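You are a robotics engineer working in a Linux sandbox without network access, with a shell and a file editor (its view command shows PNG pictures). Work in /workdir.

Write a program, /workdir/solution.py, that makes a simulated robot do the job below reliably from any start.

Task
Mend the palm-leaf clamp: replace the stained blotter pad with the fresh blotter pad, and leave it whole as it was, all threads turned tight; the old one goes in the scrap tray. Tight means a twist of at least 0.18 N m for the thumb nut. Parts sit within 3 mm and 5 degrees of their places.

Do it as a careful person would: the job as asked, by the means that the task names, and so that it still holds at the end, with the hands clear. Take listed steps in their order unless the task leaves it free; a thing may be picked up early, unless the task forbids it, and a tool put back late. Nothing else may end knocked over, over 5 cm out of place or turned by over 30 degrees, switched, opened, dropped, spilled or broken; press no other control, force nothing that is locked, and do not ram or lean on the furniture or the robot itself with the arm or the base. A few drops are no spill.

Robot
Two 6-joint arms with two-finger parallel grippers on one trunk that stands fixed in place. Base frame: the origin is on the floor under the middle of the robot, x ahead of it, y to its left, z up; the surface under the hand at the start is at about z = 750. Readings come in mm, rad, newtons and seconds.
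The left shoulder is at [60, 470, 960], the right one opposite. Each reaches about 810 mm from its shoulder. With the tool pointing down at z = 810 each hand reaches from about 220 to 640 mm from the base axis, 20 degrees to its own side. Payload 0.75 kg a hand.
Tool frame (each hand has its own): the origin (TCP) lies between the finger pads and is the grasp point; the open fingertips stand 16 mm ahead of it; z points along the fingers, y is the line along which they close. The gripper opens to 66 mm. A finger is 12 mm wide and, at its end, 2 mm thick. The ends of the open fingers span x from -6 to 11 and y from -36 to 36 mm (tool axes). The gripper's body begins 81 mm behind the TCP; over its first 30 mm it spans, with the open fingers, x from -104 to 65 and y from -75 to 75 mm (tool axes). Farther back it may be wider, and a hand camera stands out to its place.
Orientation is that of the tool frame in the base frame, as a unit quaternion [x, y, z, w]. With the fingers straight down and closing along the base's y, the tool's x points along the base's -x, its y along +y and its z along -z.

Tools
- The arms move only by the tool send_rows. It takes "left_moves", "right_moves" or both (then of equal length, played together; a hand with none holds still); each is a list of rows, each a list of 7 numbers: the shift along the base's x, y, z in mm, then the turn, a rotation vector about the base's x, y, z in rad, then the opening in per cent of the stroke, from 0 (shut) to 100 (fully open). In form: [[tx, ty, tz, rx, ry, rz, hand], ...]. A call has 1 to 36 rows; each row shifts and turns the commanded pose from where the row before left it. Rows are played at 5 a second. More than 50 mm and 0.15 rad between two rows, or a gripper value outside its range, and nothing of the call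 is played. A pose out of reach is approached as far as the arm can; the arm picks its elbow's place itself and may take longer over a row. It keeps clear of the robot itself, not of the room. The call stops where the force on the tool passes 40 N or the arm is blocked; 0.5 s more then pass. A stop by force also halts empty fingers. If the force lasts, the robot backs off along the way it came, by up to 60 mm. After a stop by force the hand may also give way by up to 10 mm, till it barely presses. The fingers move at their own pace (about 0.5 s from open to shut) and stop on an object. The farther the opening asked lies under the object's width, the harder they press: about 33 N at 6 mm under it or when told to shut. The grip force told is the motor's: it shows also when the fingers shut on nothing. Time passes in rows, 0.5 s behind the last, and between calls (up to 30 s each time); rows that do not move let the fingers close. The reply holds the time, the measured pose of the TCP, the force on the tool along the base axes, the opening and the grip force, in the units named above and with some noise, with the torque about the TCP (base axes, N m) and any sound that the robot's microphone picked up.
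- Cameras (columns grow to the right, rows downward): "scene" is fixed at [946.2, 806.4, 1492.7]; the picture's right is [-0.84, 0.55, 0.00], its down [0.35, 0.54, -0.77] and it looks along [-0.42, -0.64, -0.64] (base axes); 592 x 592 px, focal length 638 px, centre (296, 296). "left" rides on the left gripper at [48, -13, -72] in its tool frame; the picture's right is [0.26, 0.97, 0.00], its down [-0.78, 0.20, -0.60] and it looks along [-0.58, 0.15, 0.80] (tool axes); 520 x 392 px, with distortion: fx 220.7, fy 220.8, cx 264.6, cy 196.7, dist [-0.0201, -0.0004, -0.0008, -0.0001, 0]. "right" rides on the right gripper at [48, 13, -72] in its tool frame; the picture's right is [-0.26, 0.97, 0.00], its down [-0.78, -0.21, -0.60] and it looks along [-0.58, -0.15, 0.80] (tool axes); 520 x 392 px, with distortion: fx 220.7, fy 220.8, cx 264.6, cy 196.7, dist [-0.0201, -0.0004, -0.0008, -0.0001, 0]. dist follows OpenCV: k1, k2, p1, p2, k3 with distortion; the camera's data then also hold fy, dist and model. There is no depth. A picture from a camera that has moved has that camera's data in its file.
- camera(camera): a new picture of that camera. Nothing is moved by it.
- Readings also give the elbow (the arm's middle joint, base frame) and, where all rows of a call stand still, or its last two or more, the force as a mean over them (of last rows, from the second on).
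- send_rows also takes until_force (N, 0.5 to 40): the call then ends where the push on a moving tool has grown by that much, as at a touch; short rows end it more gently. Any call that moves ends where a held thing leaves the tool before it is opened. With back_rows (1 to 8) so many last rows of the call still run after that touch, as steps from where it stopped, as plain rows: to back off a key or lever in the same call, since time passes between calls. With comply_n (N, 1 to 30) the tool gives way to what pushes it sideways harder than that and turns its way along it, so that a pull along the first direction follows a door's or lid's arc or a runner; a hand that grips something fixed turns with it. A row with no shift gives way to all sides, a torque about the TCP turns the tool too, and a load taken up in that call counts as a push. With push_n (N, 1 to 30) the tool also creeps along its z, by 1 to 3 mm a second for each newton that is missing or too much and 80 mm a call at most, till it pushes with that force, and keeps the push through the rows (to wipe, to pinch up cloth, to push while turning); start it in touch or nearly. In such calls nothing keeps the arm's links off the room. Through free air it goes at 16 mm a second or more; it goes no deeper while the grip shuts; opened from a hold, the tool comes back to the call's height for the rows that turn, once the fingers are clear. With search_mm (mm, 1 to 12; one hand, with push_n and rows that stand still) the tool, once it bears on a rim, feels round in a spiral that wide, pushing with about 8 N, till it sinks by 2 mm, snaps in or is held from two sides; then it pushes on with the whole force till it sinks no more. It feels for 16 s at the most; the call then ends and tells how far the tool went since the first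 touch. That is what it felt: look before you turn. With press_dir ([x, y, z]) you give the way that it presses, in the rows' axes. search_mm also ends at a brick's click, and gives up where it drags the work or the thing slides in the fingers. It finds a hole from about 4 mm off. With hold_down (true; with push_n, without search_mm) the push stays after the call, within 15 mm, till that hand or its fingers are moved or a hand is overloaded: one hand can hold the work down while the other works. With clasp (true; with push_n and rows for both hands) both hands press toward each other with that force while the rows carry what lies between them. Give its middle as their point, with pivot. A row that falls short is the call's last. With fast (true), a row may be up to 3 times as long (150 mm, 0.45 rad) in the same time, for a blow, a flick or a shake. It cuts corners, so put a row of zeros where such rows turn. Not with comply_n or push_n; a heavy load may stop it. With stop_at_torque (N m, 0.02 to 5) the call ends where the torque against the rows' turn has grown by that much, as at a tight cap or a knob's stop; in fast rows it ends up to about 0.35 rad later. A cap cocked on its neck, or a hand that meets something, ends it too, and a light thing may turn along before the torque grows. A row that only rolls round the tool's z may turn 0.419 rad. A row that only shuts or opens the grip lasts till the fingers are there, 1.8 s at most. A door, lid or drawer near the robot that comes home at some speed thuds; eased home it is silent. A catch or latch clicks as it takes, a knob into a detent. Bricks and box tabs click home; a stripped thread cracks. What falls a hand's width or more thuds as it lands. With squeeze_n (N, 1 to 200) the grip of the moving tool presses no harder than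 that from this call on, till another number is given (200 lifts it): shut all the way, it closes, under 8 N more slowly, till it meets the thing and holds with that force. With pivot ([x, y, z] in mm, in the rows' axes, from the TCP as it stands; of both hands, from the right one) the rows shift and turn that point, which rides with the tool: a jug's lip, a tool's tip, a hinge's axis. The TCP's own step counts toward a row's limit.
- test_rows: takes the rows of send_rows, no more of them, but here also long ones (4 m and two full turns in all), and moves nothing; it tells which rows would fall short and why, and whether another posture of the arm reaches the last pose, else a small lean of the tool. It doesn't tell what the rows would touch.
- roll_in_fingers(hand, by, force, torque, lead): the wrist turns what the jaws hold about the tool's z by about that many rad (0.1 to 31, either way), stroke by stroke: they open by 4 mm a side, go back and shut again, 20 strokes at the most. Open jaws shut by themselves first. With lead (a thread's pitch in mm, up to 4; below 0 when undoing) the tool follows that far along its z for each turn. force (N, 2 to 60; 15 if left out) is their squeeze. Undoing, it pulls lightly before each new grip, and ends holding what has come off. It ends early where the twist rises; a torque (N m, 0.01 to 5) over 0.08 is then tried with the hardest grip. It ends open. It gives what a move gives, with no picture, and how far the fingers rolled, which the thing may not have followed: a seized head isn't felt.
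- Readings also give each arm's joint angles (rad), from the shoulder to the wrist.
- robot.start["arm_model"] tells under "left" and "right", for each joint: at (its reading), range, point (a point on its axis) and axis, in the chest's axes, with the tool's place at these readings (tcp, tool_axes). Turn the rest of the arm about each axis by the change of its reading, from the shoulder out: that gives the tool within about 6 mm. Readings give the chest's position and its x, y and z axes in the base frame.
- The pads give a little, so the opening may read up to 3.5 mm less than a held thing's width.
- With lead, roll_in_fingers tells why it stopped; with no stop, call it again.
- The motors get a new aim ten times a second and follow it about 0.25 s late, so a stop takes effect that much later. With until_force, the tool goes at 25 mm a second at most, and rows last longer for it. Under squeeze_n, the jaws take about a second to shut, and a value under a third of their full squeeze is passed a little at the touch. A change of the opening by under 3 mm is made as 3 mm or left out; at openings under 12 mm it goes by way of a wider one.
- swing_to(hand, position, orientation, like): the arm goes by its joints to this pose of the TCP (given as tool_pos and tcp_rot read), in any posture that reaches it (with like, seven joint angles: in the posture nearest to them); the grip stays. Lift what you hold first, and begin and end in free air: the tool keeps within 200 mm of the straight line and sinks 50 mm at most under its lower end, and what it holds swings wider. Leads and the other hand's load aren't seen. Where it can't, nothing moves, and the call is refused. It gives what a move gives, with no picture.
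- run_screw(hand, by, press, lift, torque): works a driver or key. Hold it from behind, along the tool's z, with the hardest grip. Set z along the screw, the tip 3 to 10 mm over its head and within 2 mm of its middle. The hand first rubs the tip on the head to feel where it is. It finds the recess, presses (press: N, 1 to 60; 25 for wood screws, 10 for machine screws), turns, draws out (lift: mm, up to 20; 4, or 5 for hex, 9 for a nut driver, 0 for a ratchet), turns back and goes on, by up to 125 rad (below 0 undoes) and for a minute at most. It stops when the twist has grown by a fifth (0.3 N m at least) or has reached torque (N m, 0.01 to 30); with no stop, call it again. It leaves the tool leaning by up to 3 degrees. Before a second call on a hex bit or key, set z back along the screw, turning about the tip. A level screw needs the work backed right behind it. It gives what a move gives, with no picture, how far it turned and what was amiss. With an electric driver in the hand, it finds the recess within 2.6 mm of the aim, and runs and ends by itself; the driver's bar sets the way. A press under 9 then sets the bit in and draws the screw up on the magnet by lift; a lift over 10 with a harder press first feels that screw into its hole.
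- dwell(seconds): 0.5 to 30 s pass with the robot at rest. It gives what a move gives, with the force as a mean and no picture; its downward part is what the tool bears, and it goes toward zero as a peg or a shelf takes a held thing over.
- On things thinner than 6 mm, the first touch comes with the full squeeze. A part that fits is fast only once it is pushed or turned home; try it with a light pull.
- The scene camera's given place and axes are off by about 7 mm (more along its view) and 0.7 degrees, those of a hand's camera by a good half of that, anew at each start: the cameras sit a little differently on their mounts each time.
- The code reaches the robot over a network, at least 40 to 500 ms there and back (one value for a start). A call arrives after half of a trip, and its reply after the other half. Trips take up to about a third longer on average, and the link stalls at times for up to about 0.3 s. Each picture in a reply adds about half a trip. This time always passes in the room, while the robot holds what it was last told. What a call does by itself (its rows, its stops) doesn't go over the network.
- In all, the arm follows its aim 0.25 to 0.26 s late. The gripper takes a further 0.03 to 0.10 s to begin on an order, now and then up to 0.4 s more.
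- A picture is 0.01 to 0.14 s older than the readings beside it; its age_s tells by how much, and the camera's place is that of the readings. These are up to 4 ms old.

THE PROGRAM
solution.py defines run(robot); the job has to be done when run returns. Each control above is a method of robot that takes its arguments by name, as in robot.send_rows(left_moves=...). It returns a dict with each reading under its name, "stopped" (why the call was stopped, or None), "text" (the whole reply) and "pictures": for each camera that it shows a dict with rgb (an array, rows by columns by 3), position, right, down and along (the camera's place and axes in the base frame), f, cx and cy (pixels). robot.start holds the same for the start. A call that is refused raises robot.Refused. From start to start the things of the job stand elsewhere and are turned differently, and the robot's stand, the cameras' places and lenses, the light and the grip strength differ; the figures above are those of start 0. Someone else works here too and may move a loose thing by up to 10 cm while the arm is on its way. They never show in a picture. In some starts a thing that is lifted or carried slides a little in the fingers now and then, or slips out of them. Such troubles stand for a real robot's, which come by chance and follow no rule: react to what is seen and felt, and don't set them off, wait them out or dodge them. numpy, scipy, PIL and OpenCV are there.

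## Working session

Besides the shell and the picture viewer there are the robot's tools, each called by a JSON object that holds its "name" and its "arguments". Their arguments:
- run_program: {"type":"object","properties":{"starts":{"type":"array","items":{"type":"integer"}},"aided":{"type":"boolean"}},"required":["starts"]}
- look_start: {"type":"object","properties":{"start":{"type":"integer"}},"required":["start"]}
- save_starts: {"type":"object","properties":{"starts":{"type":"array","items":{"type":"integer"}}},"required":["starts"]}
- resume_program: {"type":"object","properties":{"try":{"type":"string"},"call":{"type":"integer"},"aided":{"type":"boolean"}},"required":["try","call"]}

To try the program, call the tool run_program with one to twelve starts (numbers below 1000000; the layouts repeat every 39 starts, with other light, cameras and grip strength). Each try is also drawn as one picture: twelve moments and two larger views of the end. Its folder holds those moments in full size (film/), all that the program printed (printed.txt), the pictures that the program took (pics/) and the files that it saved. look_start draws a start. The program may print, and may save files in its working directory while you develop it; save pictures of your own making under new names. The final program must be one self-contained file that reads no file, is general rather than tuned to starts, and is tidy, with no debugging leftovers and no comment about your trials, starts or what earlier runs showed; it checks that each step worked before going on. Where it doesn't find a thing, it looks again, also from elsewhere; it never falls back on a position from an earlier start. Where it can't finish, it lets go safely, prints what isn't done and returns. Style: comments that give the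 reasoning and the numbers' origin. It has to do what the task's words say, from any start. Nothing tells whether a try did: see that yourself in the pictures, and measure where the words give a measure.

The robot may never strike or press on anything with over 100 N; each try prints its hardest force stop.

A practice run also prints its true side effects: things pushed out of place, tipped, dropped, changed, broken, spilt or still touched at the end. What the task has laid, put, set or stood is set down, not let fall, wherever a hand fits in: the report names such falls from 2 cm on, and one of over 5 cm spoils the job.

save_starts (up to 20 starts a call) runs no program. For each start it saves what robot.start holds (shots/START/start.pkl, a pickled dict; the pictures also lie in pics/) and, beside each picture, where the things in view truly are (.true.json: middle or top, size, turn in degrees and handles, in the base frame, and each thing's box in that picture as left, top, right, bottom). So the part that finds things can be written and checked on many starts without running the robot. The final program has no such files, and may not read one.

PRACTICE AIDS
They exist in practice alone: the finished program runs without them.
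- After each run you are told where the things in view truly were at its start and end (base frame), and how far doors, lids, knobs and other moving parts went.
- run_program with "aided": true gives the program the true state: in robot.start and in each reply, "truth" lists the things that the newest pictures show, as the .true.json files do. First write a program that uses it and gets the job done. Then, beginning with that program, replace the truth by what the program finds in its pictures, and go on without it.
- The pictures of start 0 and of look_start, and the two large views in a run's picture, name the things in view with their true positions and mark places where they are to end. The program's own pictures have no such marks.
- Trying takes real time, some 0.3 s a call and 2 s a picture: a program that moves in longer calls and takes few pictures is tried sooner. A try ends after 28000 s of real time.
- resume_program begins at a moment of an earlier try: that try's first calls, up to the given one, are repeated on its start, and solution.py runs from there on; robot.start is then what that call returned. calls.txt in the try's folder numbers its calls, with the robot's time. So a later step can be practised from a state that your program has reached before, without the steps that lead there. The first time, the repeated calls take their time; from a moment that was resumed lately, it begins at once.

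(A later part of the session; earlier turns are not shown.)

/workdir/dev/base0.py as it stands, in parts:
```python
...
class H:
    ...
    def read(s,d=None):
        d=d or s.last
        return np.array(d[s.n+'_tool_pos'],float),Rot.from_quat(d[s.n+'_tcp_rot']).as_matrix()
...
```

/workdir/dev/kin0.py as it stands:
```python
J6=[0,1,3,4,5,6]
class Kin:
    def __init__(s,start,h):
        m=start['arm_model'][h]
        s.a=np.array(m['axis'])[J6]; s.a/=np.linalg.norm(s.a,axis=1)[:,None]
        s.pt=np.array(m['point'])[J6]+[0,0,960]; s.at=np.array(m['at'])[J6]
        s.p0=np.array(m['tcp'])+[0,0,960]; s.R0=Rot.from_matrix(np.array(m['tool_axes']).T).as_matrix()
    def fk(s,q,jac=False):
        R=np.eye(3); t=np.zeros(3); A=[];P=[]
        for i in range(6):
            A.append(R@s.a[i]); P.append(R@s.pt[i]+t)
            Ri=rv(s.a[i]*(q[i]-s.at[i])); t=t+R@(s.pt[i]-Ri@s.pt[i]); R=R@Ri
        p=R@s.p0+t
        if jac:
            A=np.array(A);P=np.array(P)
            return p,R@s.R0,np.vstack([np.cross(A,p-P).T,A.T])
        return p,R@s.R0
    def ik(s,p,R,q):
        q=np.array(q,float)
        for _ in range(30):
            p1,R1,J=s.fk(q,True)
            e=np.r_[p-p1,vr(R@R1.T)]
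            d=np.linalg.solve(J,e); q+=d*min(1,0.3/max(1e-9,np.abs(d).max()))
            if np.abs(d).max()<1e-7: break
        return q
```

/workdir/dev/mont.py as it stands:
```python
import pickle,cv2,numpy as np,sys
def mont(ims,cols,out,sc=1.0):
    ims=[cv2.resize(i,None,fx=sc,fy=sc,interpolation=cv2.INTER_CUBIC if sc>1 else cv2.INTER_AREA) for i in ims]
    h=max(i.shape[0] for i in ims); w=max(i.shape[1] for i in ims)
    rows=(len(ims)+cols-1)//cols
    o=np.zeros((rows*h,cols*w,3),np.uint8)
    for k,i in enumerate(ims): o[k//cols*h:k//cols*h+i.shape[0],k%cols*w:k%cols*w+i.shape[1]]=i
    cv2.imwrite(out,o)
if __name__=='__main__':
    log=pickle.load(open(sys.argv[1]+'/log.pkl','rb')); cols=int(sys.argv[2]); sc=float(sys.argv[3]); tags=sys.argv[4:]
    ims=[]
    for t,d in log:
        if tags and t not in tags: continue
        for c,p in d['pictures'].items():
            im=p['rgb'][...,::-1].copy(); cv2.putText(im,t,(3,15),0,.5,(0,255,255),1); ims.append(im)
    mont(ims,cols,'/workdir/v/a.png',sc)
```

```bash
cd /workdir; cat > dev/an2.py <<'E'
exec(open('dev/base0.py').read()); exec(open('dev/kin0.py').read())
np.set_printoptions(linewidth=200,suppress=True)
for run in ['004_start0','004_start1']:
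    log=dict(pickle.load(open(f'runs/{run}/log.pkl','rb')))
    K=Kin(log['start'],'left')
    rows={}
    for r in log['rec']:
        if r['hand']!='left': continue
        qm=np.array(r['last']['left_joint angles'])[J6]
        qm2=K.ik(np.array(r['last']['left_tool_pos']),Rot.from_quat(r['last']['left_tcp_rot']).as_matrix(),qm)
        qc=K.ik(*r['cmd'],qm)
        rows.setdefault(r['tag'],[]).append((qc,qm))
    for j in range(6):
        a=np.array(rows[f'j{j}'])*1000
        print(run,j,'cmd',np.round(a[:,0,j]-a[0,0,j]).astype(int))
        print('            mea',np.round(a[:,1,j]-a[0,0,j]).astype(int),' others drift',np.round(a[-1,1]-a[0,1]))
    a=np.array(rows['rand'])*1000
    dq=np.sign(np.diff(a[:,0],axis=0)); e=(a[:,1]-a[:,0])[1:]
    for j in range(6): print('joint',j,'moved+',np.round(e[dq[:,j]>0,j]).astype(int),'moved-',np.round(e[dq[:,j]<0,j]).astype(int))
E
python dev/an2.py
```

```text
004_start0 0 cmd [  0   3   6   9  12   9   6   3   0  -3  -6  -9 -12 -15 -18 -15 -12  -9  -6  -3]
            mea [-10  -8  -1   3   3   3   3   1  -6  -8 -11 -13 -15 -18 -24 -24 -24 -20 -17 -11]  others drift [-1.  5.  9. -2. -5.  0.]
004_start0 1 cmd [  0   5  10  15  20  15  10   5   0  -5 -10 -15 -20 -25 -30 -25 -20 -15 -10  -5]
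            mea [ 1 10 10 17 22 22 22 22 22 22 19 19  6  5  5  3  1  1  1  1]  others drift [-1.  0.  2.  0.  0.  2.]
004_start0 2 cmd [  0   5  10  15  20  15  10   5   0  -5 -10 -15 -20 -25 -30 -25 -20 -15 -10  -5]
            mea [-10  -9   2   2   9   9   7  -3  -3 -14 -16 -17 -23 -31 -37 -37 -33 -30 -17 -17]  others drift [ 0.  4. -7. -1.  2.  2.]
004_start0 3 cmd [  0   8  16  24  32  24  16   8   0  -8 -16 -24 -32 -40 -48 -40 -32 -24 -16  -8]
            mea [ 19  21  31  42  44  44  42  26  26  14   7   0  -7 -19 -24 -23 -14  -4  -4   7]  others drift [  0.   0.   3. -12.   0.  -5.]
004_start0 4 cmd [  0   8  16  24  32  24  16   8   0  -8 -16 -24 -32 -40 -48 -40 -32 -24 -16  -8]
            mea [  9  21  32  44  44  44  35  34  27  21   7   2 -15 -15 -26 -24 -10 -10   0   0]  others drift [ 1.  1.  2.  1. -9.  1.]
004_start0 5 cmd [  0   8  16  24  32  24  16   8   0  -8 -16 -24 -32 -40 -48 -40 -32 -24 -16  -8]
            mea [-10  -5   2   7  14  14   7   0  -6 -13 -20 -33 -34 -50 -50 -50 -45 -41 -36 -19]  others drift [-1.  0. -2.  1.  0. -9.]
joint 0 moved+ [-5 -9 -9 -7 -7 -2  3  4  6  6  4] moved- [-9 -7 -4 -8 -3 -1  2  7  7  8 12  5]
joint 1 moved+ [  1   1   5   5  -6  -9 -11   1   7   9  30   6] moved- [27 28 30 27 10 21 26 21 29 33 40]
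joint 2 moved+ [-13 -21 -17 -16 -16  -7 -18 -25 -31 -28] moved- [  2  -9   0  -3  16  10   6  11  15  -2 -11 -14 -14]
joint 3 moved+ [ 14  12  17   9  11   0 -14 -20 -20 -23 -21] moved- [ 25  20  18  24  15  -5  -4 -12  -9 -12 -10 -11]
joint 4 moved+ [11  8 18 13 -7  2  0 -3  3  3 27 30 24] moved- [13 28 27 23 -8  5 23 36 37 38]
joint 5 moved+ [-11 -21  -9 -11 -17  -2  -3  -6   5   7   1  -3] moved- [-9 -7 -7 -1  0  1  3  8 14  7  6]
004_start1 0 cmd [  0   3   6   9  12   9   6   3   0  -3  -6  -9 -12 -15 -18 -15 -12  -9  -6  -3]
            mea [ -4  -4  -3  -1   3   3   1  -3  -4  -4  -6 -13 -13 -20 -24 -24 -22 -17 -13 -11]  others drift [-7.  5.  9.  0. -9. -5.]
004_start1 1 cmd [  0   5  10  15  20  15  10   5   0  -5 -10 -15 -20 -25 -30 -25 -20 -15 -10  -5]
            mea [ 8 13 15 17 22 22 22 22 22 22 22 20 20 13 10  8  8  8  8  8]  others drift [  0.   0. -14.   0.  13.   2.]
004_start1 2 cmd [  0   5  10  15  20  15  10   5   0  -5 -10 -15 -20 -25 -30 -25 -20 -15 -10  -5]
            mea [-23 -21 -14   0   5  -2  -4  -7 -14 -18 -28 -32 -35 -35 -51 -48 -41 -37 -37 -28]  others drift [ 0.  2. -5.  2. -6.  0.]
004_start1 3 cmd [  0   8  16  24  32  24  16   8   0  -8 -16 -24 -32 -40 -48 -40 -32 -24 -16  -8]
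            mea [ 14  24  33  42  45  44  44  31  21  10  10   0 -10 -19 -21 -21 -19  -4  -4   7]  others drift [ 0.  0.  0. -7.  2. -2.]
004_start1 4 cmd [  0   8  16  24  32  24  16   8   0  -8 -16 -24 -32 -40 -48 -40 -32 -24 -16  -8]
            mea [ 23  30  46  58  58  60  47  46  34  25  14   7   7   0 -10  -8  -7   0   6  18]  others drift [ 0.  0.  7.  3. -5. -2.]
004_start1 5 cmd [  0   8  16  24  32  24  16   8   0  -8 -16 -24 -32 -40 -48 -40 -32 -24 -16  -8]
            mea [ -9   0   3   3  17  19  10   1  -6  -7 -18 -27 -32 -51 -58 -51 -44 -37 -30 -21]  others drift [  2.   0.  -1.   0.  -5. -12.]
joint 0 moved+ [-5 -7 -5 -6 -5 -2  1  6  5 11  9] moved- [-7 -4 -6 -3 -4 -4 -2  7  7 10 13  9]
joint 1 moved+ [  5  26   2  12   9  -9 -10 -13   2  -2   1   5   1] moved- [35 25 32 22 28 27 10 30 27 31]
joint 2 moved+ [-34 -34 -34 -25  -5 -15 -24 -18  -9 -10] moved- [-15 -19 -11 -19  -6   8   6  22  -6   0   1   2   4]
joint 3 moved+ [ 17  12  13   7  16   9  -3 -22 -26 -27 -25] moved- [ 30  23  25  22  26   4   8  -6  -6 -11 -11 -14]
joint 4 moved+ [33 29 31 38 10  9 -4  8 -4  9  5  6] moved- [39 35 41 39 13  1 -8 21 27 21 18]
joint 5 moved+ [-13 -20 -12  -9 -22  -1  -7  -4   8  12   5   6] moved- [-5 -8 -4 -1  2 -1  0 12 15 16 15]
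```

```bash
cd /workdir; cat > dev/vis0.py <<'E'
import numpy as np, cv2, pickle
from scipy.spatial.transform import Rotation as Rot
def rv(v): return Rot.from_rotvec(v).as_matrix()
def vr(R): return Rot.from_matrix(R).as_rotvec()
def pose(R=np.eye(3),p=(0,0,0)):
    T=np.eye(4); T[:3,:3]=R; T[:3,3]=p; return T
def inv(T): return pose(T[:3,:3].T,-T[:3,:3].T@T[:3,3])
def app(T,P): return np.asarray(P,float)@T[:3,:3].T+T[:3,3]
def twist(x): return pose(rv(x[3:]),x[:3])
def untwist(T): return np.r_[T[:3,3],vr(T[:3,:3])]
def campose(p):
    return pose(Rot.from_matrix(np.array([p['right'],p['down'],p['along']]).T).as_matrix(),p['position'])
def toolpose(d,h): return pose(Rot.from_quat(d[h+'_tcp_rot']).as_matrix(),d[h+'_tool_pos'])
def project(p,P):
    z=np.maximum(P[...,2],1e-3); x=P[...,0]/z; y=P[...,1]/z
    k1,k2,p1,p2,_=p.get('dist',np.zeros(5)); r2=np.minimum(x*x+y*y,4); g=1+k1*r2+k2*r2*r2
    return np.stack([p['f']*(x*g+2*p1*x*y+p2*(r2+2*x*x))+p['cx'],p.get('fy',p['f'])*(y*g+p1*(r2+2*y*y)+2*p2*x*y)+p['cy']],-1)
def rays(p,uv):
    K=np.array([[p['f'],0,p['cx']],[0,p.get('fy',p['f']),p['cy']],[0,0,1]])
    xy=cv2.undistortPoints(np.array(uv,float).reshape(-1,1,2),K,np.array(p.get('dist',np.zeros(5))))[:,0]
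    return np.c_[xy,np.ones(len(xy))]
def sample(img,uv):
    sh=uv.shape[:-1]; m=uv.reshape(sh[0],-1,2).astype('f4')
    o=cv2.remap(img,m[...,0],m[...,1],cv2.INTER_CUBIC,borderMode=cv2.BORDER_REPLICATE)
    return o.reshape(*sh,-1)
def edges(img,uv,n,reach,sign=None):
    s=np.arange(-reach-1.5,reach+1.51,0.5); t=np.stack([-n[:,1],n[:,0]],1)
    g=uv[:,None,None]+s[None,:,None,None]*n[:,None,None]+np.array([-1,0,1.])[None,None,:,None]*t[:,None,None]
    pr=sample(img,g).mean(2)
    d=(pr[:,4:]-pr[:,:-4])/2; s=s[2:-2]
    m=np.linalg.norm(d,axis=2) if sign is None else np.maximum(d.mean(2)*sign,0)
    pk=(m[:,1:-1]>=m[:,2:])&(m[:,1:-1]>=m[:,:-2])
    k=np.argmax(pk*m[:,1:-1]*(1-0.5*(s[1:-1]/reach)**2),1)+1; i=np.arange(len(k))
    a,b,c=m[i,k-1],m[i,k],m[i,k+1]
    return s[k]+0.25*np.clip((a-c)/np.minimum(a-2*b+c,-1e-6),-1,1),b*pk[i,k-1]
E
cat > dev/fing.py <<'E'
exec(open('dev/vis0.py').read())
from scipy.optimize import least_squares
np.set_printoptions(linewidth=200,suppress=True,precision=3)
D=[pickle.load(open(f'shots/{s}/start.pkl','rb')) for s in range(39)]
NOM={}
for h in ['left','right']:
    X=[inv(toolpose(d,h))@campose(d['pictures'][h]) for d in D]
    NOM[h]=pose(Rot.from_matrix([x[:3,:3] for x in X]).mean().as_matrix(),np.mean([x[:3,3] for x in X],0))
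    print(h,NOM[h][:3,3],vr(NOM[h][:3,:3]),np.std([untwist(inv(NOM[h])@x) for x in X],0))
log=dict(pickle.load(open('runs/003_start0/log.pkl','rb')))
p=log['text2']['pictures']['left']
def back(uv,y):
    r=rays(p,[uv])[0]@NOM['left'][:3,:3].T; o=NOM['left'][:3,3]; return o+r*(y-o[1])/r[1]
f=lambda x,y:(x/2.6+89.5,y/2.6+99.5)
for uv,y in [(f(251,75),-33),(f(248,133),-33),(f(0,590),-33),(f(0,168),-33),(f(661,178),33),(f(637,225),33),(f(742,755),33),(f(935,400),33)]: print(back(uv,y))
E
python dev/fing.py
```

```text
left [ 48.274 -12.799 -71.64 ] [-0.544 -0.418  1.264] [0.413 0.4   0.28  0.001 0.001 0.001]
right [ 48.444  12.745 -72.388] [-0.447 -0.582  1.76 ] [0.675 0.671 0.374 0.001 0.001 0.001]
[ 14.599 -33.      6.301]
[  5.599 -33.      6.433]
[ -1.579 -33.    -53.928]
[ 27.692 -33.    -44.113]
[11.271 33.    13.44 ]
[ 1.722 33.    12.976]
[-14.506  33.    -56.904]
[ 23.295  33.    -42.864]
```

```bash
cd /workdir; cat >> dev/fing.py <<'E'
from mont import mont
# groups: (hand, [(pic,gap)])
G=[(h,[(d['pictures'][h],66.)]) for d in D for h in ['left','right']]
for k,run in enumerate(['004_start0','004_start1']):
    lg=dict(pickle.load(open(f'runs/{run}/log.pkl','rb')))
    for j,h in enumerate(['left','right']):
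        G[2*k+j]=(h,[(r['pic'],r['last'][h+'_finger_gap']) for r in lg['rec'] if r['hand']==h and r['tag']=='gap' and r['last'][h+'_finger_gap']>30])
def lines(m):
    xa,xb,z,xc,xe,ye,y0,xa2=m[:8]
    return [((xa,0,z),(xb,0,z),.15,.85,8),((xb,0,z),(xc,0,-50),.05,.9,20),((xa2,y0,z),(xe,ye,-30),.06,.8,20)]
def pts(m,gap):
    P=[];Dn=[];S=[]
    for sg in (-1,1):
        for a,b,t0,t1,n in lines(m):
            a=np.array(a,float);b=np.array(b,float)
            for t in np.linspace(t0,t1,n):
                q=a+t*(b-a); P.append([q[0],sg*(q[1]+gap/2),q[2]]); d=(b-a)/np.linalg.norm(b-a); Dn.append(d*[1,sg,1]); S.append([0,sg*(gap/2+5),0])
    return np.array(P),np.array(Dn),np.array(S)
def geo(h,p,gap,m,x):
    T=inv(pose(p=x[:3])@NOM[h]@pose(rv(x[3:]))); P,Dn,S=pts(m,gap)
    uv=project(p,app(T,P)); t=project(p,app(T,P+Dn*.1))-uv; t/=np.linalg.norm(t,axis=1)[:,None]
    n=np.stack([-t[:,1],t[:,0]],1); n*=np.sign(((uv-project(p,app(T,S+[3,0,-10])))*n).sum(1))[:,None]
    return uv,n
m=np.array([10,0,11,-8,22,12,1,10.]); X=np.zeros((len(G),6))
for it,reach in enumerate([18,14,8,4,2.5,2.5]):
    obs=[]
    for g,(h,L) in enumerate(G):
        for p,gap in L:
            uv,n=geo(h,p,gap,m,X[g]); img=np.log(p['rgb'].astype('f4').mean(2)+40) if it<3 else p['rgb'].astype('f4').mean(2)
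            s,w=edges(img,uv,n,reach,1); obs.append((g,h,p,gap,uv+s[:,None]*n,n,w>(0.05 if it<3 else 5)))
    for k in range(3):
        nv=len(m)+X.size; Hs=np.zeros((nv,nv)); b=np.zeros(nv); RR=[]
        for g,h,p,gap,e,n,ok in obs:
            f=lambda m,x:((geo(h,p,gap,m,x)[0]-e)*n).sum(1)
            r=f(m,X[g]); J=np.array([(f(m+1e-4*d,X[g])-r)/1e-4 for d in np.eye(len(m))]+[(f(m,X[g]+1e-5*d)-r)/1e-5 for d in np.eye(6)]).T
            w=ok/(1+(r/(reach/6))**2)/0.5**2; ix=np.r_[0:len(m),len(m)+6*g+np.arange(6)]
            Hs[np.ix_(ix,ix)]+=J.T@(J*w[:,None]); b[ix]+=J.T@(w*r); RR+=list(r[ok])
        pw=np.r_[np.full(len(m),1e-4),np.tile(1/np.array([2.3]*3+[.004]*3)**2,len(G))]
        d=-np.linalg.solve(Hs+np.diag(pw),b+pw*np.r_[np.zeros(len(m)),X.ravel()]); m+=d[:len(m)]; X+=d[len(m):].reshape(-1,6)
    print(reach,m,np.median(np.abs(RR)),X.std(0),X[0::2].mean(0),X[1::2].mean(0))
print(X[:4])
ims=[]
for g,h,p,gap,e,n,ok in [obs[i] for i in (0,2,7,40,51,60)]:
    im=cv2.resize((255*(p['rgb'][...,::-1]/255)**.6).astype('u1'),None,fx=3,fy=3,interpolation=cv2.INTER_CUBIC)
    for u in geo(h,p,gap,m,X[g])[0]: cv2.circle(im,tuple(np.round(u*3+1).astype(int)),1,(0,255,0),-1)
    ims.append(im[300:900,300:1250])
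mont(ims,3,'v/a.png',.6)
E
PYTHONPATH=dev python dev/fing.py | tail -10
```

```text
Traceback (most recent call last):
  File "/workdir/dev/fing.py", line 1, in <module>
    exec(open('dev/vis0.py').read())
    ~~~~^^^^^^^^^^^^^^^^^^^^^^^^^^^^
  File "<string>", line 1, in <module>
ModuleNotFoundError: No module named 'cv2'
```

View /workdir/v/a.png

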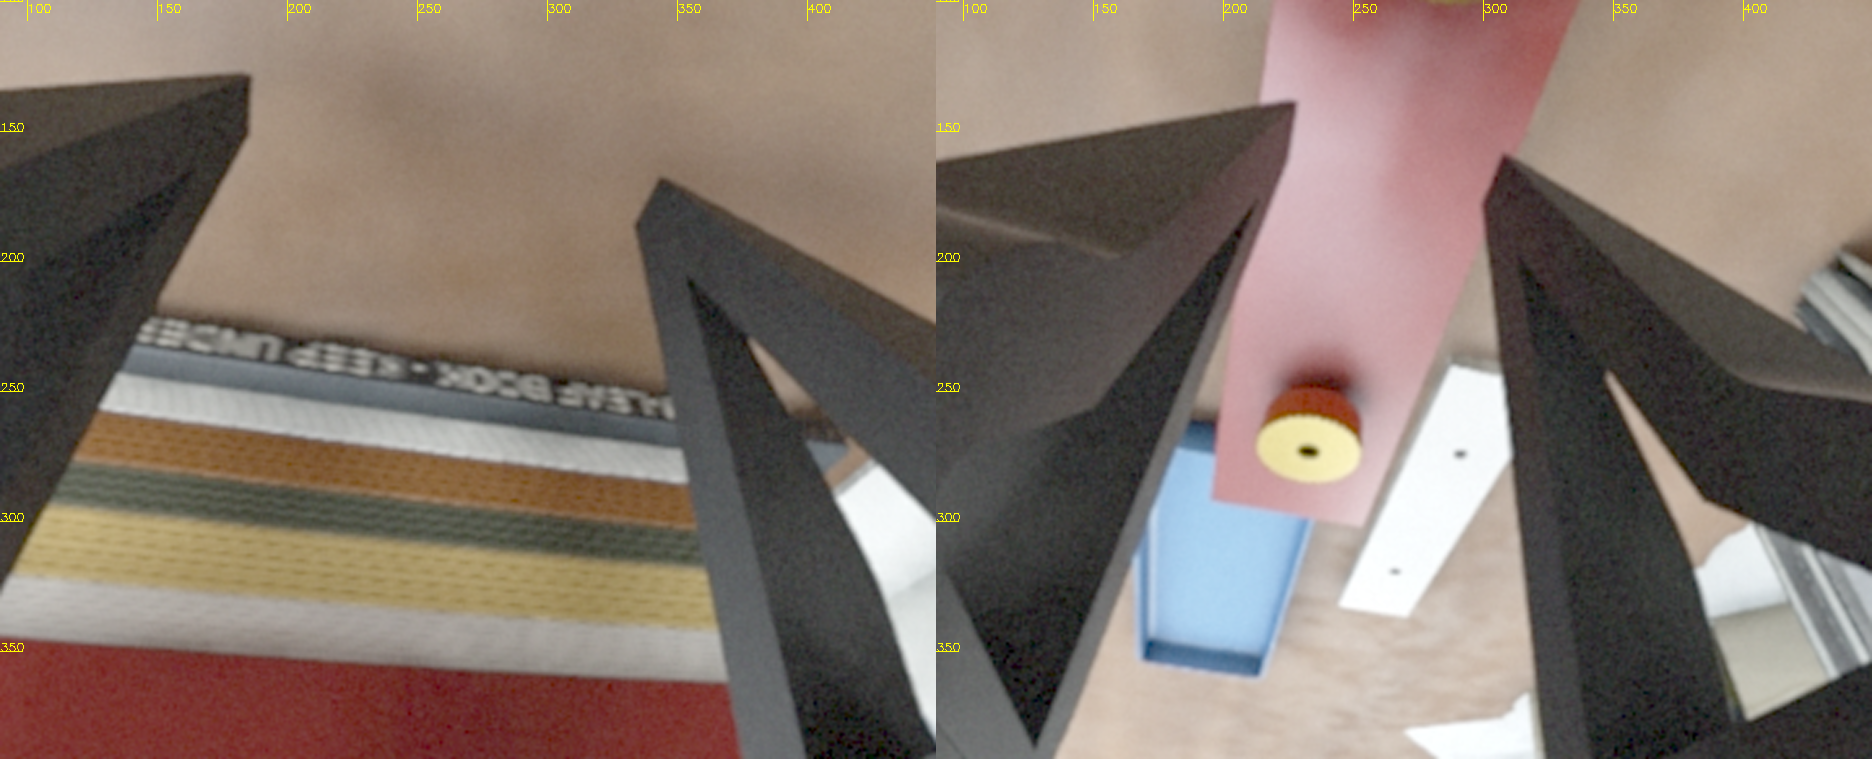

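```bash
cd /workdir; echo $PYTHONPATH; python dev/fing.py | tail -10
```

```text
18 [ 29.561   0.122  20.09  -11.859  23.221  13.093   0.452  10.345] 0.6842292907172676 [2.1   2.316 4.1   0.018 0.029 0.015] [-0.123  1.001  5.506  0.008 -0.004 -0.008] [ 0.123 -0.999  5.052  0.003  0.009  0.012]
14 [-30.278  -0.114  16.478 -12.136  20.352  16.181   1.101   9.564] 0.40416542860891747 [2.59  3.109 4.453 0.01  0.026 0.014] [ 0.078  2.231  0.733  0.006 -0.016 -0.007] [-0.078 -2.022  0.575  0.003  0.017  0.008]
8 [-177.673   -0.929   10.667  -11.961   20.001   15.764    2.377   10.584] 0.3035434074845997 [2.781 3.186 4.743 0.007 0.022 0.012] [ 0.099  2.27  -0.228  0.004 -0.016 -0.006] [-0.098 -2.096 -0.721  0.003  0.018  0.007]
4 [-188.181   -0.94    10.771  -12.276   19.875   16.279    2.133   10.716] 0.2532163105778483 [2.864 3.117 4.581 0.005 0.018 0.009] [ 0.102  2.161 -0.192  0.004 -0.014 -0.004] [-0.102 -2.003 -0.711  0.003  0.015  0.004]
2.5 [-38.094  -0.711  10.304 -12.659  19.567  17.259   1.786  10.958] 0.21826833245917074 [2.962 2.787 4.521 0.003 0.01  0.007] [ 0.097  1.679 -0.092  0.003 -0.008 -0.002] [-0.098 -1.47  -0.739  0.001  0.009  0.001]
2.5 [-122.205   -0.588   10.334  -13.048   19.395   18.099    1.839   11.005] 0.1699282646549411 [3.011 2.614 4.499 0.003 0.007 0.006] [ 0.074  1.372  0.213  0.002 -0.005 -0.   ] [-0.074 -1.221 -0.483  0.     0.006 -0.   ]
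[[-2.655  3.37   3.321  0.004 -0.016  0.001]
 [ 2.668 -0.143 -4.522  0.002  0.015 -0.001]
 [-0.098 -4.026 -1.675  0.005 -0.02   0.003]
 [-2.847 -6.445 -2.596  0.005  0.006 -0.002]]
```

```bash
cd /workdir; python - <<'E'
s=open('dev/fing.py').read()
s=s.replace("""    xa,xb,z,xc,xe,ye,y0,xa2=m[:8]
    return [((xa,0,z),(xb,0,z),.15,.85,8),((xb,0,z),(xc,0,-50),.05,.9,20),((xa2,y0,z),(xe,ye,-30),.06,.8,20)]""",
"""    yt,xb,z,xc,xe,ye,y0,yc,yb=m[:9]
    return [((10,yt,z),(0,yb,z),.2,.8,8),((xb,yb,z),(xc,yc,-50),.05,.9,20),((10.5,y0,z),(xe,ye,-30),.06,.8,20)]""")
s=s.replace("m=np.array([10,0,11,-8,22,12,1,10.])","m=np.array([0,0,11,-12,20,16,1,0,0.])")
s=s.replace("[18,14,8,4,2.5,2.5]","[18,18,14,8,4,2.5,2.5,2.5]").replace("if it<3","if it<4")
s=s.replace("pw=np.r_[np.full(len(m),1e-4)","pw=np.r_[np.array([1,1e-4,1e-4,1e-4,1e-4,1e-4,1e-4,1e-4,1])*(1e3 if it<3 else 1)**np.array([1,0,0,0,0,0,0,0,1])").replace("b+pw*np.r_[np.zeros(len(m)),","b+pw*np.r_[m*[1,0,0,0,0,0,0,0,1],")
open('dev/fing.py','w').write(s)
E
python dev/fing.py | tail -9
```

```text
8 [  0.113   1.053  16.764 -23.259  19.969  22.219   2.537   6.606   0.05 ] 0.1279541509092468 [3.465 2.941 4.229 0.004 0.006 0.006] [2.086 0.157 0.021 0.    0.001 0.002] [ 1.471  0.728 -0.225  0.    -0.002  0.002]
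4 [  0.02    0.896  16.758 -23.451  19.899  22.163   2.284   6.618  -0.07 ] 0.09389522396588278 [3.48  2.775 4.213 0.003 0.005 0.005] [1.932 0.098 0.134 0.    0.001 0.001] [ 1.358  0.426 -0.153  0.001 -0.     0.002]
2.5 [  0.018   0.876  16.72  -23.413  19.882  22.141   2.242   6.608  -0.071] 0.0848124384151149 [3.483 2.732 4.176 0.003 0.004 0.005] [1.909 0.064 0.163 0.    0.002 0.001] [ 1.358  0.381 -0.173  0.001  0.     0.001]
2.5 [  0.017   0.876  16.719 -23.406  19.883  22.139   2.244   6.604  -0.071] 0.08382406813140836 [3.482 2.73  4.173 0.003 0.004 0.005] [1.909 0.06  0.168 0.    0.002 0.001] [ 1.358  0.375 -0.17   0.001  0.     0.001]
2.5 [  0.018   0.876  16.72  -23.406  19.883  22.139   2.243   6.604  -0.071] 0.08357011827088112 [3.482 2.73  4.174 0.003 0.004 0.005] [1.909 0.06  0.168 0.    0.002 0.001] [ 1.358  0.375 -0.168  0.001  0.     0.001]
[[-1.632  1.066  5.179  0.     0.002  0.001]
 [ 4.181  1.993 -4.059  0.001  0.006  0.002]
 [ 0.437 -7.225  0.292  0.005  0.002  0.003]
 [-1.465 -5.122 -1.353  0.    -0.002 -0.003]]
```

View /workdir/v/a.png

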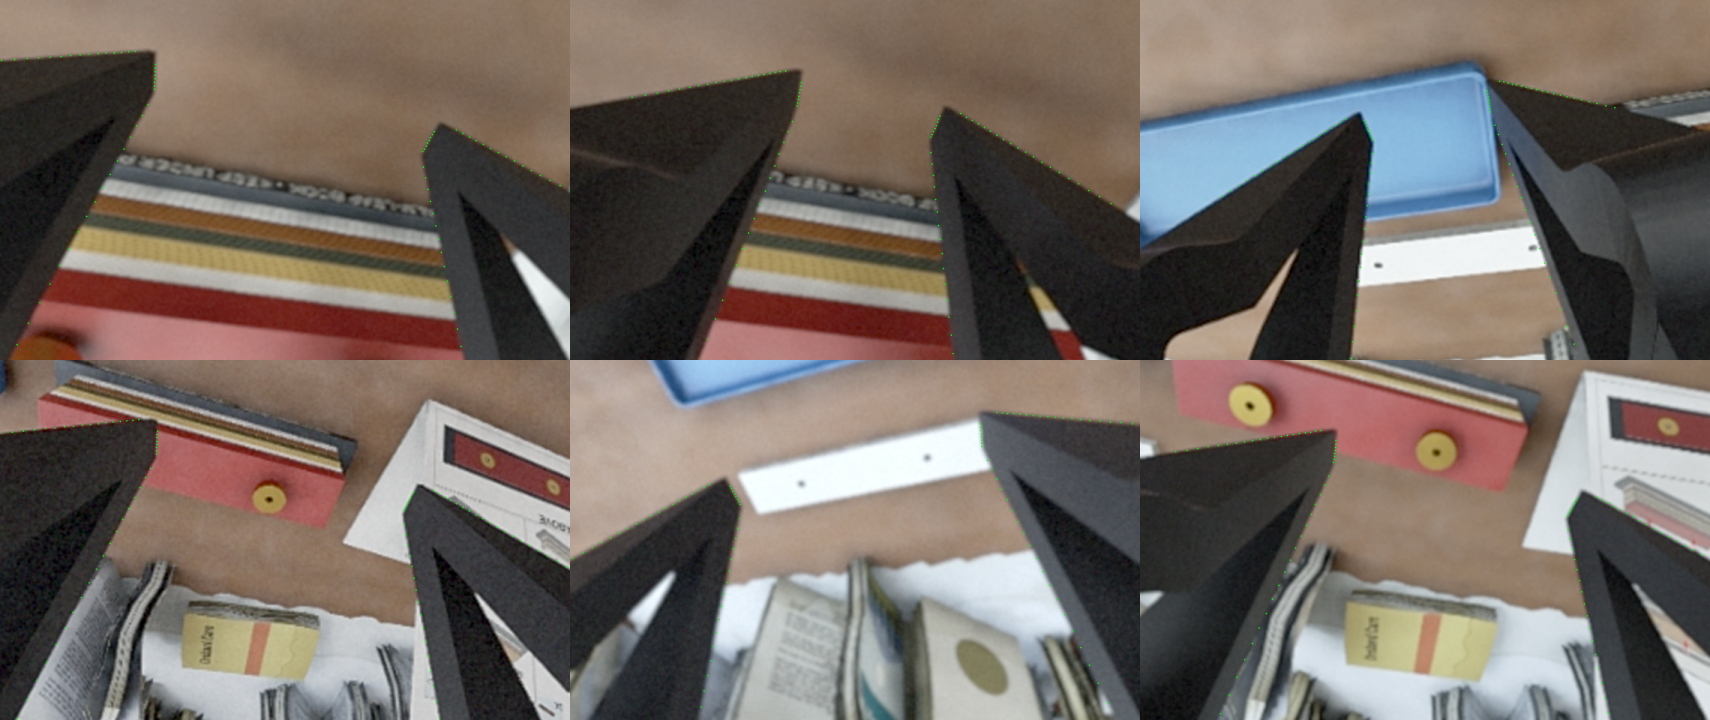

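```bash
cd /workdir
cat > dev/vis1.py <<'E'
NOM={'left':pose(rv([-0.544,-0.418,1.264]),[48.27,-12.8,-71.64]),'right':pose(rv([-0.447,-0.582,1.76]),[48.44,12.75,-72.39])}
FL=[((8.4,0,16.6),(-1.6,0,16.6),.2,.8,8),((-.7,0,16.6),(-25,6.6,-50),.05,.9,20),((8.9,2.24,16.6),(18.3,22.14,-30),.06,.8,20)]
def finger_pts(gap):
    P=[];Dn=[];S=[]
    for sg in (-1,1):
        for a,b,t0,t1,n in FL:
            a=np.array(a,float);b=np.array(b,float)
            for t in np.linspace(t0,t1,n):
                q=a+t*(b-a); P.append([q[0],sg*(q[1]+gap/2),q[2]]); Dn.append((b-a)/np.linalg.norm(b-a)*[1,sg,1]); S.append([2,sg*(gap/2+5),-10])
    return np.array(P),np.array(Dn),np.array(S)
def normals(p,T,P,D):
    uv=project(p,app(T,P)); t=project(p,app(T,P+D*.1))-uv; t/=np.linalg.norm(t,axis=1)[:,None]+1e-12
    return uv,np.stack([-t[:,1],t[:,0]],1)
def mount(h,pics):
    x=np.zeros(6); M=lambda x:pose(p=x[:3])@NOM[h]@pose(rv(x[3:]))
    for it,reach in enumerate([24,18,12,6,3,2.5]):
        obs=[]
        for p,gap in pics:
            P,D,S=finger_pts(gap); uv,n=normals(p,inv(M(x)),P,D); n*=np.sign(((uv-project(p,app(inv(M(x)),S)))*n).sum(1))[:,None]
            g=p['rgb'].astype('f4').mean(2); s,w=edges(np.log(g+40) if it<4 else g,uv,n,reach,1)
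            obs.append((p,P,uv+s[:,None]*n,n,w>(.05 if it<4 else 5)))
        f=lambda x:np.concatenate([((project(p,app(inv(M(x)),P))-e)*n).sum(1)[ok] for p,P,e,n,ok in obs])
        for k in range(4):
            r=f(x); J=np.array([(f(x+1e-5*d)-r)/1e-5 for d in np.eye(6)]).T; w=1/(1+(r/(reach/6))**2)/.5**2
            pw=1/np.array([3.5]*3+[.004]*3)**2
            x-=np.linalg.solve(J.T@(J*w[:,None])+np.diag(pw),J.T@(w*r)+pw*x)
    return M(x),x,np.median(np.abs(r))
def finger_mask(p,M,gap):
    m=np.zeros(p['rgb'].shape[:2],'u1')
    for sg in (-1,1):
        P=np.array([(8.9,0,16.6),(-.7,0,16.6),(-25,6.6,-50),(-40,10,-70),(-40,60,-70),(25,60,-40),(22,22,-22),(18.3,22.1,-25),(8.9,2.2,16.6)])
        P[:,1]=sg*(P[:,1]+gap/2)
        cv2.fillConvexPoly(m,cv2.convexHull(project(p,app(inv(M),P)).round().astype('i4')),1)
    return cv2.dilate(m,np.ones((7,7),'u1'))>0
def seg(a,b,step=4):
    a=np.array(a,float);b=np.array(b,float);L=np.linalg.norm(b-a);n=max(2,int(L/step))
    t=np.linspace(3/L,1-3/L,n)[:,None]; return a+t*(b-a),np.tile((b-a)/L,(n,1))
def rect(L,W,z):
    c=[(-L/2,-W/2,z),(L/2,-W/2,z),(L/2,W/2,z),(-L/2,W/2,z)]
    return [seg(c[i],c[(i+1)%4],4 if i%2==0 else 2.5) for i in range(4)]
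def circle(c,r,n=24):
    a=np.arange(n)*2*np.pi/n; return np.array(c)+r*np.c_[np.cos(a),np.sin(a),0*a],np.c_[-np.sin(a),np.cos(a),0*a]
def hidden(P,eye,boxes):
    out=np.zeros(len(P),bool); d=eye-P; d=np.where(np.abs(d)<1e-9,1e-9,d)
    for lo,hi in boxes:
        a=(np.array(lo)+.05-P)/d; b=(np.array(hi)-.05-P)/d
        t0=np.minimum(a,b).max(1); t1=np.maximum(a,b).min(1); out|=(t1>np.maximum(t0,0))&(t0<1)
    return out
LAY=[(290,70,0,15),(250,50,15,25),(250,50,25,38),(250,50,38,48),(250,50,48,61),(250,50,61,71),(250,54,71,87)]
def clamp_model(n=7,nuts=True):
    E=[];B=[]
    for L,W,z0,z1 in LAY[:n]:
        E+=rect(L,W,z1); 
        if W!=50 or z0==15: E+=rect(L,W,z0)
        B.append(((-L/2,-W/2,z0),(L/2,W/2,z1)))
    if nuts:
        for x in (-65,65): E+=[circle((x,0,103),13.6,32),circle((x,0,103),3,12)]; B.append(((x-14,-14,87),(x+14,14,103)))
    return np.vstack([e[0] for e in E]),np.vstack([e[1] for e in E]),B,np.concatenate([[i]*len(e[0]) for i,e in enumerate(E)])
def fit(p,T,model,mask,reaches,sig=(20,.1),img=None):
    P0,D0,B,ID=model; T0=T
    img=p['rgb'].astype('f4') if img is None else img
    for reach in reaches:
        uv,n=normals(p,T,P0,D0); H,W=mask.shape
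        ok=~hidden(P0,inv(T)[:3,3],B)&(uv[:,0]>3)&(uv[:,0]<W-4)&(uv[:,1]>3)&(uv[:,1]<H-4)&(app(T,P0)[:,2]>20)
        ok[ok]=~mask[uv[ok,1].round().astype(int),uv[ok,0].round().astype(int)]
        P,uv,n,I=P0[ok],uv[ok],n[ok],ID[ok]
        dd=np.linalg.norm(uv[:,None]-uv[None],axis=2)+1e3*(I[:,None]==I[None])
        s,w=edges(img,uv,n,reach); e=uv+s[:,None]*n; w0=np.clip(w/12,0,1)**2*np.where(dd.min(1)<3,.1,1)
        for k in range(4):
            f=lambda x:((project(p,app(T@twist(x),P))-e)*n).sum(1)
            r=f(np.zeros(6)); J=np.array([(f(1e-5*d)-r)/1e-5 for d in np.eye(6)]).T
            w=w0/(1+(r/(reach/5))**2)**2/.5**2; pw=1/np.repeat(sig,3)**2
            A=J.T@(J*w[:,None])+np.diag(pw)
            T=T@twist(-np.linalg.solve(A,J.T@(w*r)+pw*untwist(inv(T0)@T)))
    return T,dict(uv=uv,r=r,w=w0,id=I,n=n,cov=np.linalg.inv(A),good=np.mean(np.abs(r)<.7))
def draw(p,info,sc=2):
    im=cv2.resize(p['rgb'][...,::-1],None,fx=sc,fy=sc,interpolation=cv2.INTER_CUBIC)
    for u,r in zip(info['uv'],info['r']): cv2.circle(im,tuple(np.round((u+.5)*sc-.5).astype(int)),1,(0,255,0) if abs(r)<.7 else (255,0,255),-1)
    return im
E
cat > dev/an3.py <<'E'
exec(open('dev/vis0.py').read()); exec(open('dev/vis1.py').read()); J6=[0,1,3,4,5,6]
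from mont import mont
np.set_printoptions(linewidth=200,suppress=True,precision=2)
OUT={}
for run in ['004_start0','004_start1']:
    log=dict(pickle.load(open(f'runs/{run}/log.pkl','rb')))
    bed=[t for t in log['start']['truth'] if t['name']=='clamp bed'][0]['centre']
    W=pose(rv([0,0,np.pi/2]),[bed[0],bed[1],750]); h='left'
    M,x,res=mount(h,[(r['pic'],r['last'][h+'_finger_gap']) for r in log['rec'] if r['hand']==h and r['tag']=='gap' and r['last'][h+'_finger_gap']>30]); print(x,res)
    model=clamp_model(); ims=[]; out=[]; rng=np.random.default_rng(0)
    E=np.eye(4)
    for r in log['rec']:
        if r['hand']!=h or r['pic'] is None or r['tag']=='gap': continue
        p=r['pic']; Tr=campose(p); mask=finger_mask(p,M,66)
        given=inv(toolpose(log['start'],h))@campose(log['start']['pictures'][h]); Tt=Tr@inv(given)
        best=None
        for k in range(12):
            g=pose(p=Tt[:3,3])@E@twist(rng.normal(size=6)*[3,3,3,.03,.03,.03]*(k>0))@pose(Tt[:3,:3])
            T,info=fit(p,inv(g@M)@W,model,mask,[16,10,6,3,2])
            if best is None or info['good']>best[1]['good']: best=T,info
            if info['good']>.8: break
        T,info=best; true=W@inv(T)@inv(M)
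        e=np.r_[true[:3,3]-Tt[:3,3],vr(true[:3,:3]@Tt[:3,:3].T)]
        if info['good']>.6: E=twist(e)
        out.append(dict(tag=r['tag'],q=np.array(r['last'][h+'_joint angles'])[J6],read=Tt,true=true,good=info['good'],cov=info['cov']))
        if run[-1]=='0' and r['tag']!='rand' or r['tag']=='rand' and len(out)%3==0: print(r['tag'],Tt[:3,3],e[:3],np.degrees(e[3:]),round(info['good'],2),np.degrees(np.sqrt(np.diag(info['cov']))[3:]))
        ims.append(draw(p,info))
    OUT[run]=out
    if run[-1]=='0': mont([ims[i] for i in (0,2,66,73,76,83)],3,'v/a.png',.6)
pickle.dump(OUT,open('dev/an3.pkl','wb'))
E
time python dev/an3.py
```

```text
[-3.16  1.07  5.    0.    0.    0.  ] 0.09973202456636611
far [ 381.49   85.69 1009.59] [3.87 2.76 0.37] [ 0.9   0.72 -0.96] 0.7 [0.14 0.11 0.05]
far [408.53  95.4  942.41] [2.45 0.24 1.01] [ 1.    0.86 -0.76] 0.86 [0.25 0.12 0.04]
near [408.3   95.69 909.31] [1.92 0.83 0.74] [ 0.8   0.67 -0.86] 0.89 [0.21 0.09 0.03]
j0 [408.27  95.82 908.89] [2.  0.9 0.7] [ 0.8   0.76 -0.88] 0.92 [0.22 0.09 0.04]
j0 [405.84  93.44 907.45] [1.8  0.95 0.6 ] [ 0.74  0.57 -0.87] 0.93 [0.2  0.09 0.03]
j0 [403.97  91.97 905.92] [1.82 1.21 0.03] [ 0.56  0.45 -0.9 ] 0.8 [0.12 0.1  0.04]
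j0 [403.97  92.11 905.1 ] [1.68 1.13 0.23] [ 0.61  0.45 -0.91] 0.8 [0.14 0.1  0.04]
j0 [407.32  95.45 904.8 ] [1.64 0.97 0.6 ] [ 0.79  0.59 -0.86] 0.9 [0.2  0.08 0.04]
j0 [408.89  97.19 904.39] [1.98 1.07 0.8 ] [ 0.8   0.8  -0.86] 0.89 [0.21 0.08 0.03]
j0 [410.82  99.03 904.2 ] [1.72 1.1  0.84] [ 0.8   0.65 -0.86] 0.87 [0.21 0.08 0.03]
j0 [413.61 101.69 903.9 ] [1.61 1.23 0.64] [ 0.67  0.58 -0.85] 0.93 [0.2  0.08 0.03]
j0 [413.16 101.47 903.74] [1.83 1.06 0.76] [ 0.71  0.7  -0.88] 0.9 [0.2  0.08 0.03]
j0 [410.72  98.97 903.76] [1.45 1.05 0.58] [ 0.74  0.42 -0.85] 0.93 [0.2  0.08 0.03]
j1 [408.74  97.23 903.72] [1.68 0.99 0.63] [ 0.77  0.61 -0.88] 0.91 [0.2  0.08 0.03]
j1 [408.38  97.53 899.64] [2.14 1.09 0.78] [ 0.79  0.79 -0.87] 0.91 [0.2  0.08 0.03]
j1 [407.84  97.55 893.98] [1.84 1.   1.01] [ 0.81  0.91 -0.87] 0.87 [0.19 0.07 0.03]
j1 [407.74  97.75 893.6 ] [1.59 0.82 0.88] [ 0.79  0.71 -0.85] 0.9 [0.19 0.07 0.03]
j1 [407.64  97.75 893.8 ] [1.69 0.96 0.89] [ 0.78  0.78 -0.86] 0.89 [0.19 0.08 0.03]
j1 [407.63  97.74 895.56] [2.05 0.85 0.65] [ 0.8   0.79 -0.9 ] 0.86 [0.19 0.07 0.03]
j1 [408.54  97.87 901.15] [1.79 0.61 0.67] [ 0.79  0.64 -0.87] 0.91 [0.19 0.08 0.03]
j1 [407.66  97.2  902.33] [1.86 1.2  0.26] [ 0.75  0.78 -0.9 ] 0.9 [0.2  0.08 0.03]
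j1 [408.11  96.78 903.62] [1.86 0.94 0.52] [ 0.77  0.64 -0.89] 0.91 [0.2  0.08 0.03]
j1 [408.31  96.69 903.8 ] [1.89 0.97 0.63] [ 0.79  0.6  -0.88] 0.91 [0.2  0.08 0.03]
j2 [408.44  97.42 903.15] [1.93 1.12 0.6 ] [ 0.73  0.63 -0.89] 0.91 [0.2  0.08 0.03]
j2 [406.3   99.73 899.25] [1.74 1.08 0.71] [ 0.76  0.59 -0.87] 0.94 [0.19 0.08 0.03]
j2 [404.65 102.   897.24] [1.8  1.02 0.74] [ 0.78  0.75 -0.87] 0.91 [0.2  0.08 0.03]
j2 [405.05 101.61 897.71] [1.82 1.   0.66] [ 0.73  0.74 -0.87] 0.94 [0.2  0.08 0.03]
j2 [406.77  99.98 900.85] [1.98 0.95 0.74] [ 0.75  0.86 -0.89] 0.9 [0.2  0.08 0.03]
j2 [408.41  97.86 903.85] [1.78 0.97 0.48] [ 0.71  0.55 -0.84] 0.93 [0.19 0.08 0.03]
j2 [411.07  95.23 906.46] [1.65 0.95 0.51] [ 0.76  0.66 -0.87] 0.89 [0.2  0.09 0.03]
j2 [412.87  93.27 909.92] [1.92 0.9  0.67] [ 0.75  0.69 -0.86] 0.9 [0.21 0.09 0.03]
j2 [411.2   93.6  908.15] [1.83 0.99 0.84] [ 0.78  0.57 -0.87] 0.89 [0.2  0.09 0.03]
j2 [410.27  95.57 903.71] [1.76 0.88 0.77] [ 0.8   0.67 -0.85] 0.89 [0.2  0.08 0.03]
j3 [407.87  95.55 903.62] [1.94 0.86 0.55] [ 0.76  0.68 -0.87] 0.89 [0.2  0.08 0.03]
j3 [406.02  93.8  903.62] [2.08 1.13 0.42] [ 0.71  0.78 -0.9 ] 0.89 [0.2  0.08 0.03]
j3 [404.37  92.12 903.66] [1.83 0.86 0.29] [ 0.8   0.65 -0.9 ] 0.92 [0.2  0.08 0.03]
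j3 [404.31  93.15 903.32] [1.93 0.83 0.59] [ 0.75  0.68 -0.91] 0.91 [0.2  0.08 0.03]
j3 [406.62  94.74 902.99] [1.89 0.87 0.75] [ 0.77  0.67 -0.89] 0.88 [0.21 0.09 0.03]
j3 [408.94  98.01 902.54] [1.86 1.06 0.56] [ 0.72  0.65 -0.87] 0.92 [0.19 0.08 0.03]
j3 [411.1   99.39 902.09] [1.72 0.88 0.69] [ 0.83  0.56 -0.85] 0.89 [0.2  0.08 0.03]
j3 [413.75 101.83 902.08] [2.02 1.03 0.47] [ 0.79  0.83 -0.86] 0.9 [0.19 0.08 0.03]
j3 [411.98 100.3  902.19] [2.16 1.26 0.89] [ 0.77  0.8  -0.85] 0.9 [0.21 0.08 0.03]
j3 [410.71  98.77 902.15] [1.59 0.97 0.95] [ 0.84  0.53 -0.85] 0.87 [0.2  0.08 0.03]
j4 [408.91  97.24 902.43] [1.82 1.1  0.44] [ 0.74  0.71 -0.89] 0.93 [0.19 0.08 0.03]
j4 [405.61 100.13 902.51] [1.62 0.9  0.45] [ 0.71  0.63 -0.89] 0.93 [0.2  0.08 0.03]
j4 [404.05 101.93 902.63] [1.57 1.09 0.66] [ 0.78  0.56 -0.87] 0.9 [0.2  0.08 0.03]
j4 [405.36 100.67 902.25] [1.79 0.96 0.76] [ 0.75  0.64 -0.88] 0.92 [0.2  0.08 0.03]
j4 [407.47  98.55 903.22] [1.89 0.9  0.69] [ 0.73  0.73 -0.89] 0.89 [0.2  0.08 0.03]
j4 [409.65  96.16 902.95] [1.66 0.91 0.76] [ 0.8   0.57 -0.87] 0.9 [0.2  0.09 0.03]
j4 [412.47  93.52 902.33] [1.58 0.85 0.55] [ 0.78  0.65 -0.9 ] 0.87 [0.2  0.08 0.03]
j4 [413.67  91.86 902.2 ] [2.   1.   0.65] [ 0.8   0.74 -0.87] 0.89 [0.19 0.08 0.03]
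j4 [411.7   93.86 902.39] [1.83 0.77 0.61] [ 0.81  0.68 -0.88] 0.88 [0.19 0.08 0.03]
j4 [410.02  95.68 901.9 ] [1.65 0.96 0.49] [ 0.8   0.61 -0.88] 0.89 [0.19 0.08 0.03]
j5 [408.37  97.67 900.93] [1.83 0.84 0.74] [ 0.75  0.57 -0.87] 0.9 [0.2  0.08 0.03]
j5 [408.57  97.41 901.53] [1.8  0.95 0.49] [ 0.74  0.62 -0.89] 0.89 [0.2  0.08 0.03]
j5 [407.93  97.4  901.18] [1.96 1.03 0.93] [ 0.74  0.66 -0.89] 0.88 [0.19 0.08 0.03]
j5 [408.13  97.14 901.44] [2.04 1.17 0.9 ] [ 0.78  0.75 -0.91] 0.87 [0.2  0.08 0.03]
j5 [408.25  97.1  901.89] [1.96 1.02 0.4 ] [ 0.74  0.68 -0.89] 0.9 [0.2  0.08 0.03]
j5 [408.36  96.97 901.96] [1.86 0.99 0.4 ] [ 0.72  0.6  -0.86] 0.93 [0.19 0.08 0.03]
j5 [408.9   97.7  902.76] [1.5  0.99 0.54] [ 0.73  0.61 -0.86] 0.92 [0.2  0.08 0.03]
j5 [408.92  97.29 902.39] [1.86 1.04 0.62] [ 0.72  0.73 -0.85] 0.9 [0.2  0.08 0.03]
j5 [408.19  97.38 902.43] [1.88 1.   0.62] [ 0.75  0.65 -0.86] 0.91 [0.2  0.08 0.03]
j5 [408.63  96.46 901.67] [1.66 0.93 0.48] [ 0.74  0.56 -0.88] 0.91 [0.2  0.08 0.03]
rand [375.72 116.77 933.17] [2.04 0.67 0.55] [ 1.02  0.3  -0.64] 0.68 [0.16 0.07 0.05]
rand [407.    97.78 931.98] [2.01 0.61 0.88] [ 0.88  0.66 -0.78] 0.89 [0.24 0.11 0.03]
rand [378.71 118.8  904.02] [2.07 0.61 1.  ] [ 0.7   0.84 -0.94] 0.65 [0.14 0.06 0.04]
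rand [319.55  98.57 978.79] [39.47  6.36 14.31] [-0.37 12.88 -1.4 ] 0.58 [0.2  0.21 0.08]
rand [355.52  64.35 975.19] [ 12.42   5.97 -10.27] [ 1.63  1.57 -0.75] 0.55 [0.17 0.19 0.08]
rand [339.79  75.22 986.45] [ 45.27 -39.06   2.51] [16.55 11.37  0.44] 0.7 [0.15 0.34 0.08]
rand [396.21  62.55 924.36] [ 50.41 -38.26   5.66] [17.36 10.36 -1.35] 0.49 [0.32 0.39 0.19]
rand [400.24  96.87 922.35] [ 35.96 -48.76  -3.69] [19.53  9.61 -2.84] 0.48 [0.48 0.52 0.35]
[-1.1  -7.28  0.11  0.    0.    0.  ] 0.09538354853612413
rand [425.99 165.74 935.18] [ 0.65 -1.18  1.18] [ 0.21 -0.39 -1.02] 0.79 [0.12 0.05 0.04]
rand [456.62 146.31 933.25] [-0.4  -0.94  1.4 ] [ 0.24 -0.69 -0.94] 0.85 [0.09 0.1  0.04]
rand [428.87 169.1  904.22] [ 0.02 -0.95  0.49] [ 0.18 -0.75 -0.95] 0.74 [0.11 0.06 0.04]
rand [370.31 147.89 979.14] [1.82 0.28 0.32] [ 0.   -0.26 -1.  ] 0.84 [0.1  0.1  0.06]
rand [405.77 113.55 974.64] [44.83 10.28  7.19] [-2.21 11.33 -1.43] 0.76 [0.17 0.45 0.09]
rand [390.17 123.69 985.38] [ 37.65 -16.9   32.86] [ 0.35  9.17 -0.98] 0.67 [0.25 0.41 0.14]
rand [445.81 111.99 924.17] [ 54.37 -16.96  53.31] [ 0.66 15.36 -1.2 ] 0.52 [0.23 0.32 0.17]
rand [448.8  145.27 920.34] [-0.08  0.4   1.42] [ 0.49 -0.32 -0.97] 1.0 [0.27 0.12 0.06]
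real	1m1.537s
user	0m55.343s
sys	0m2.071s
```

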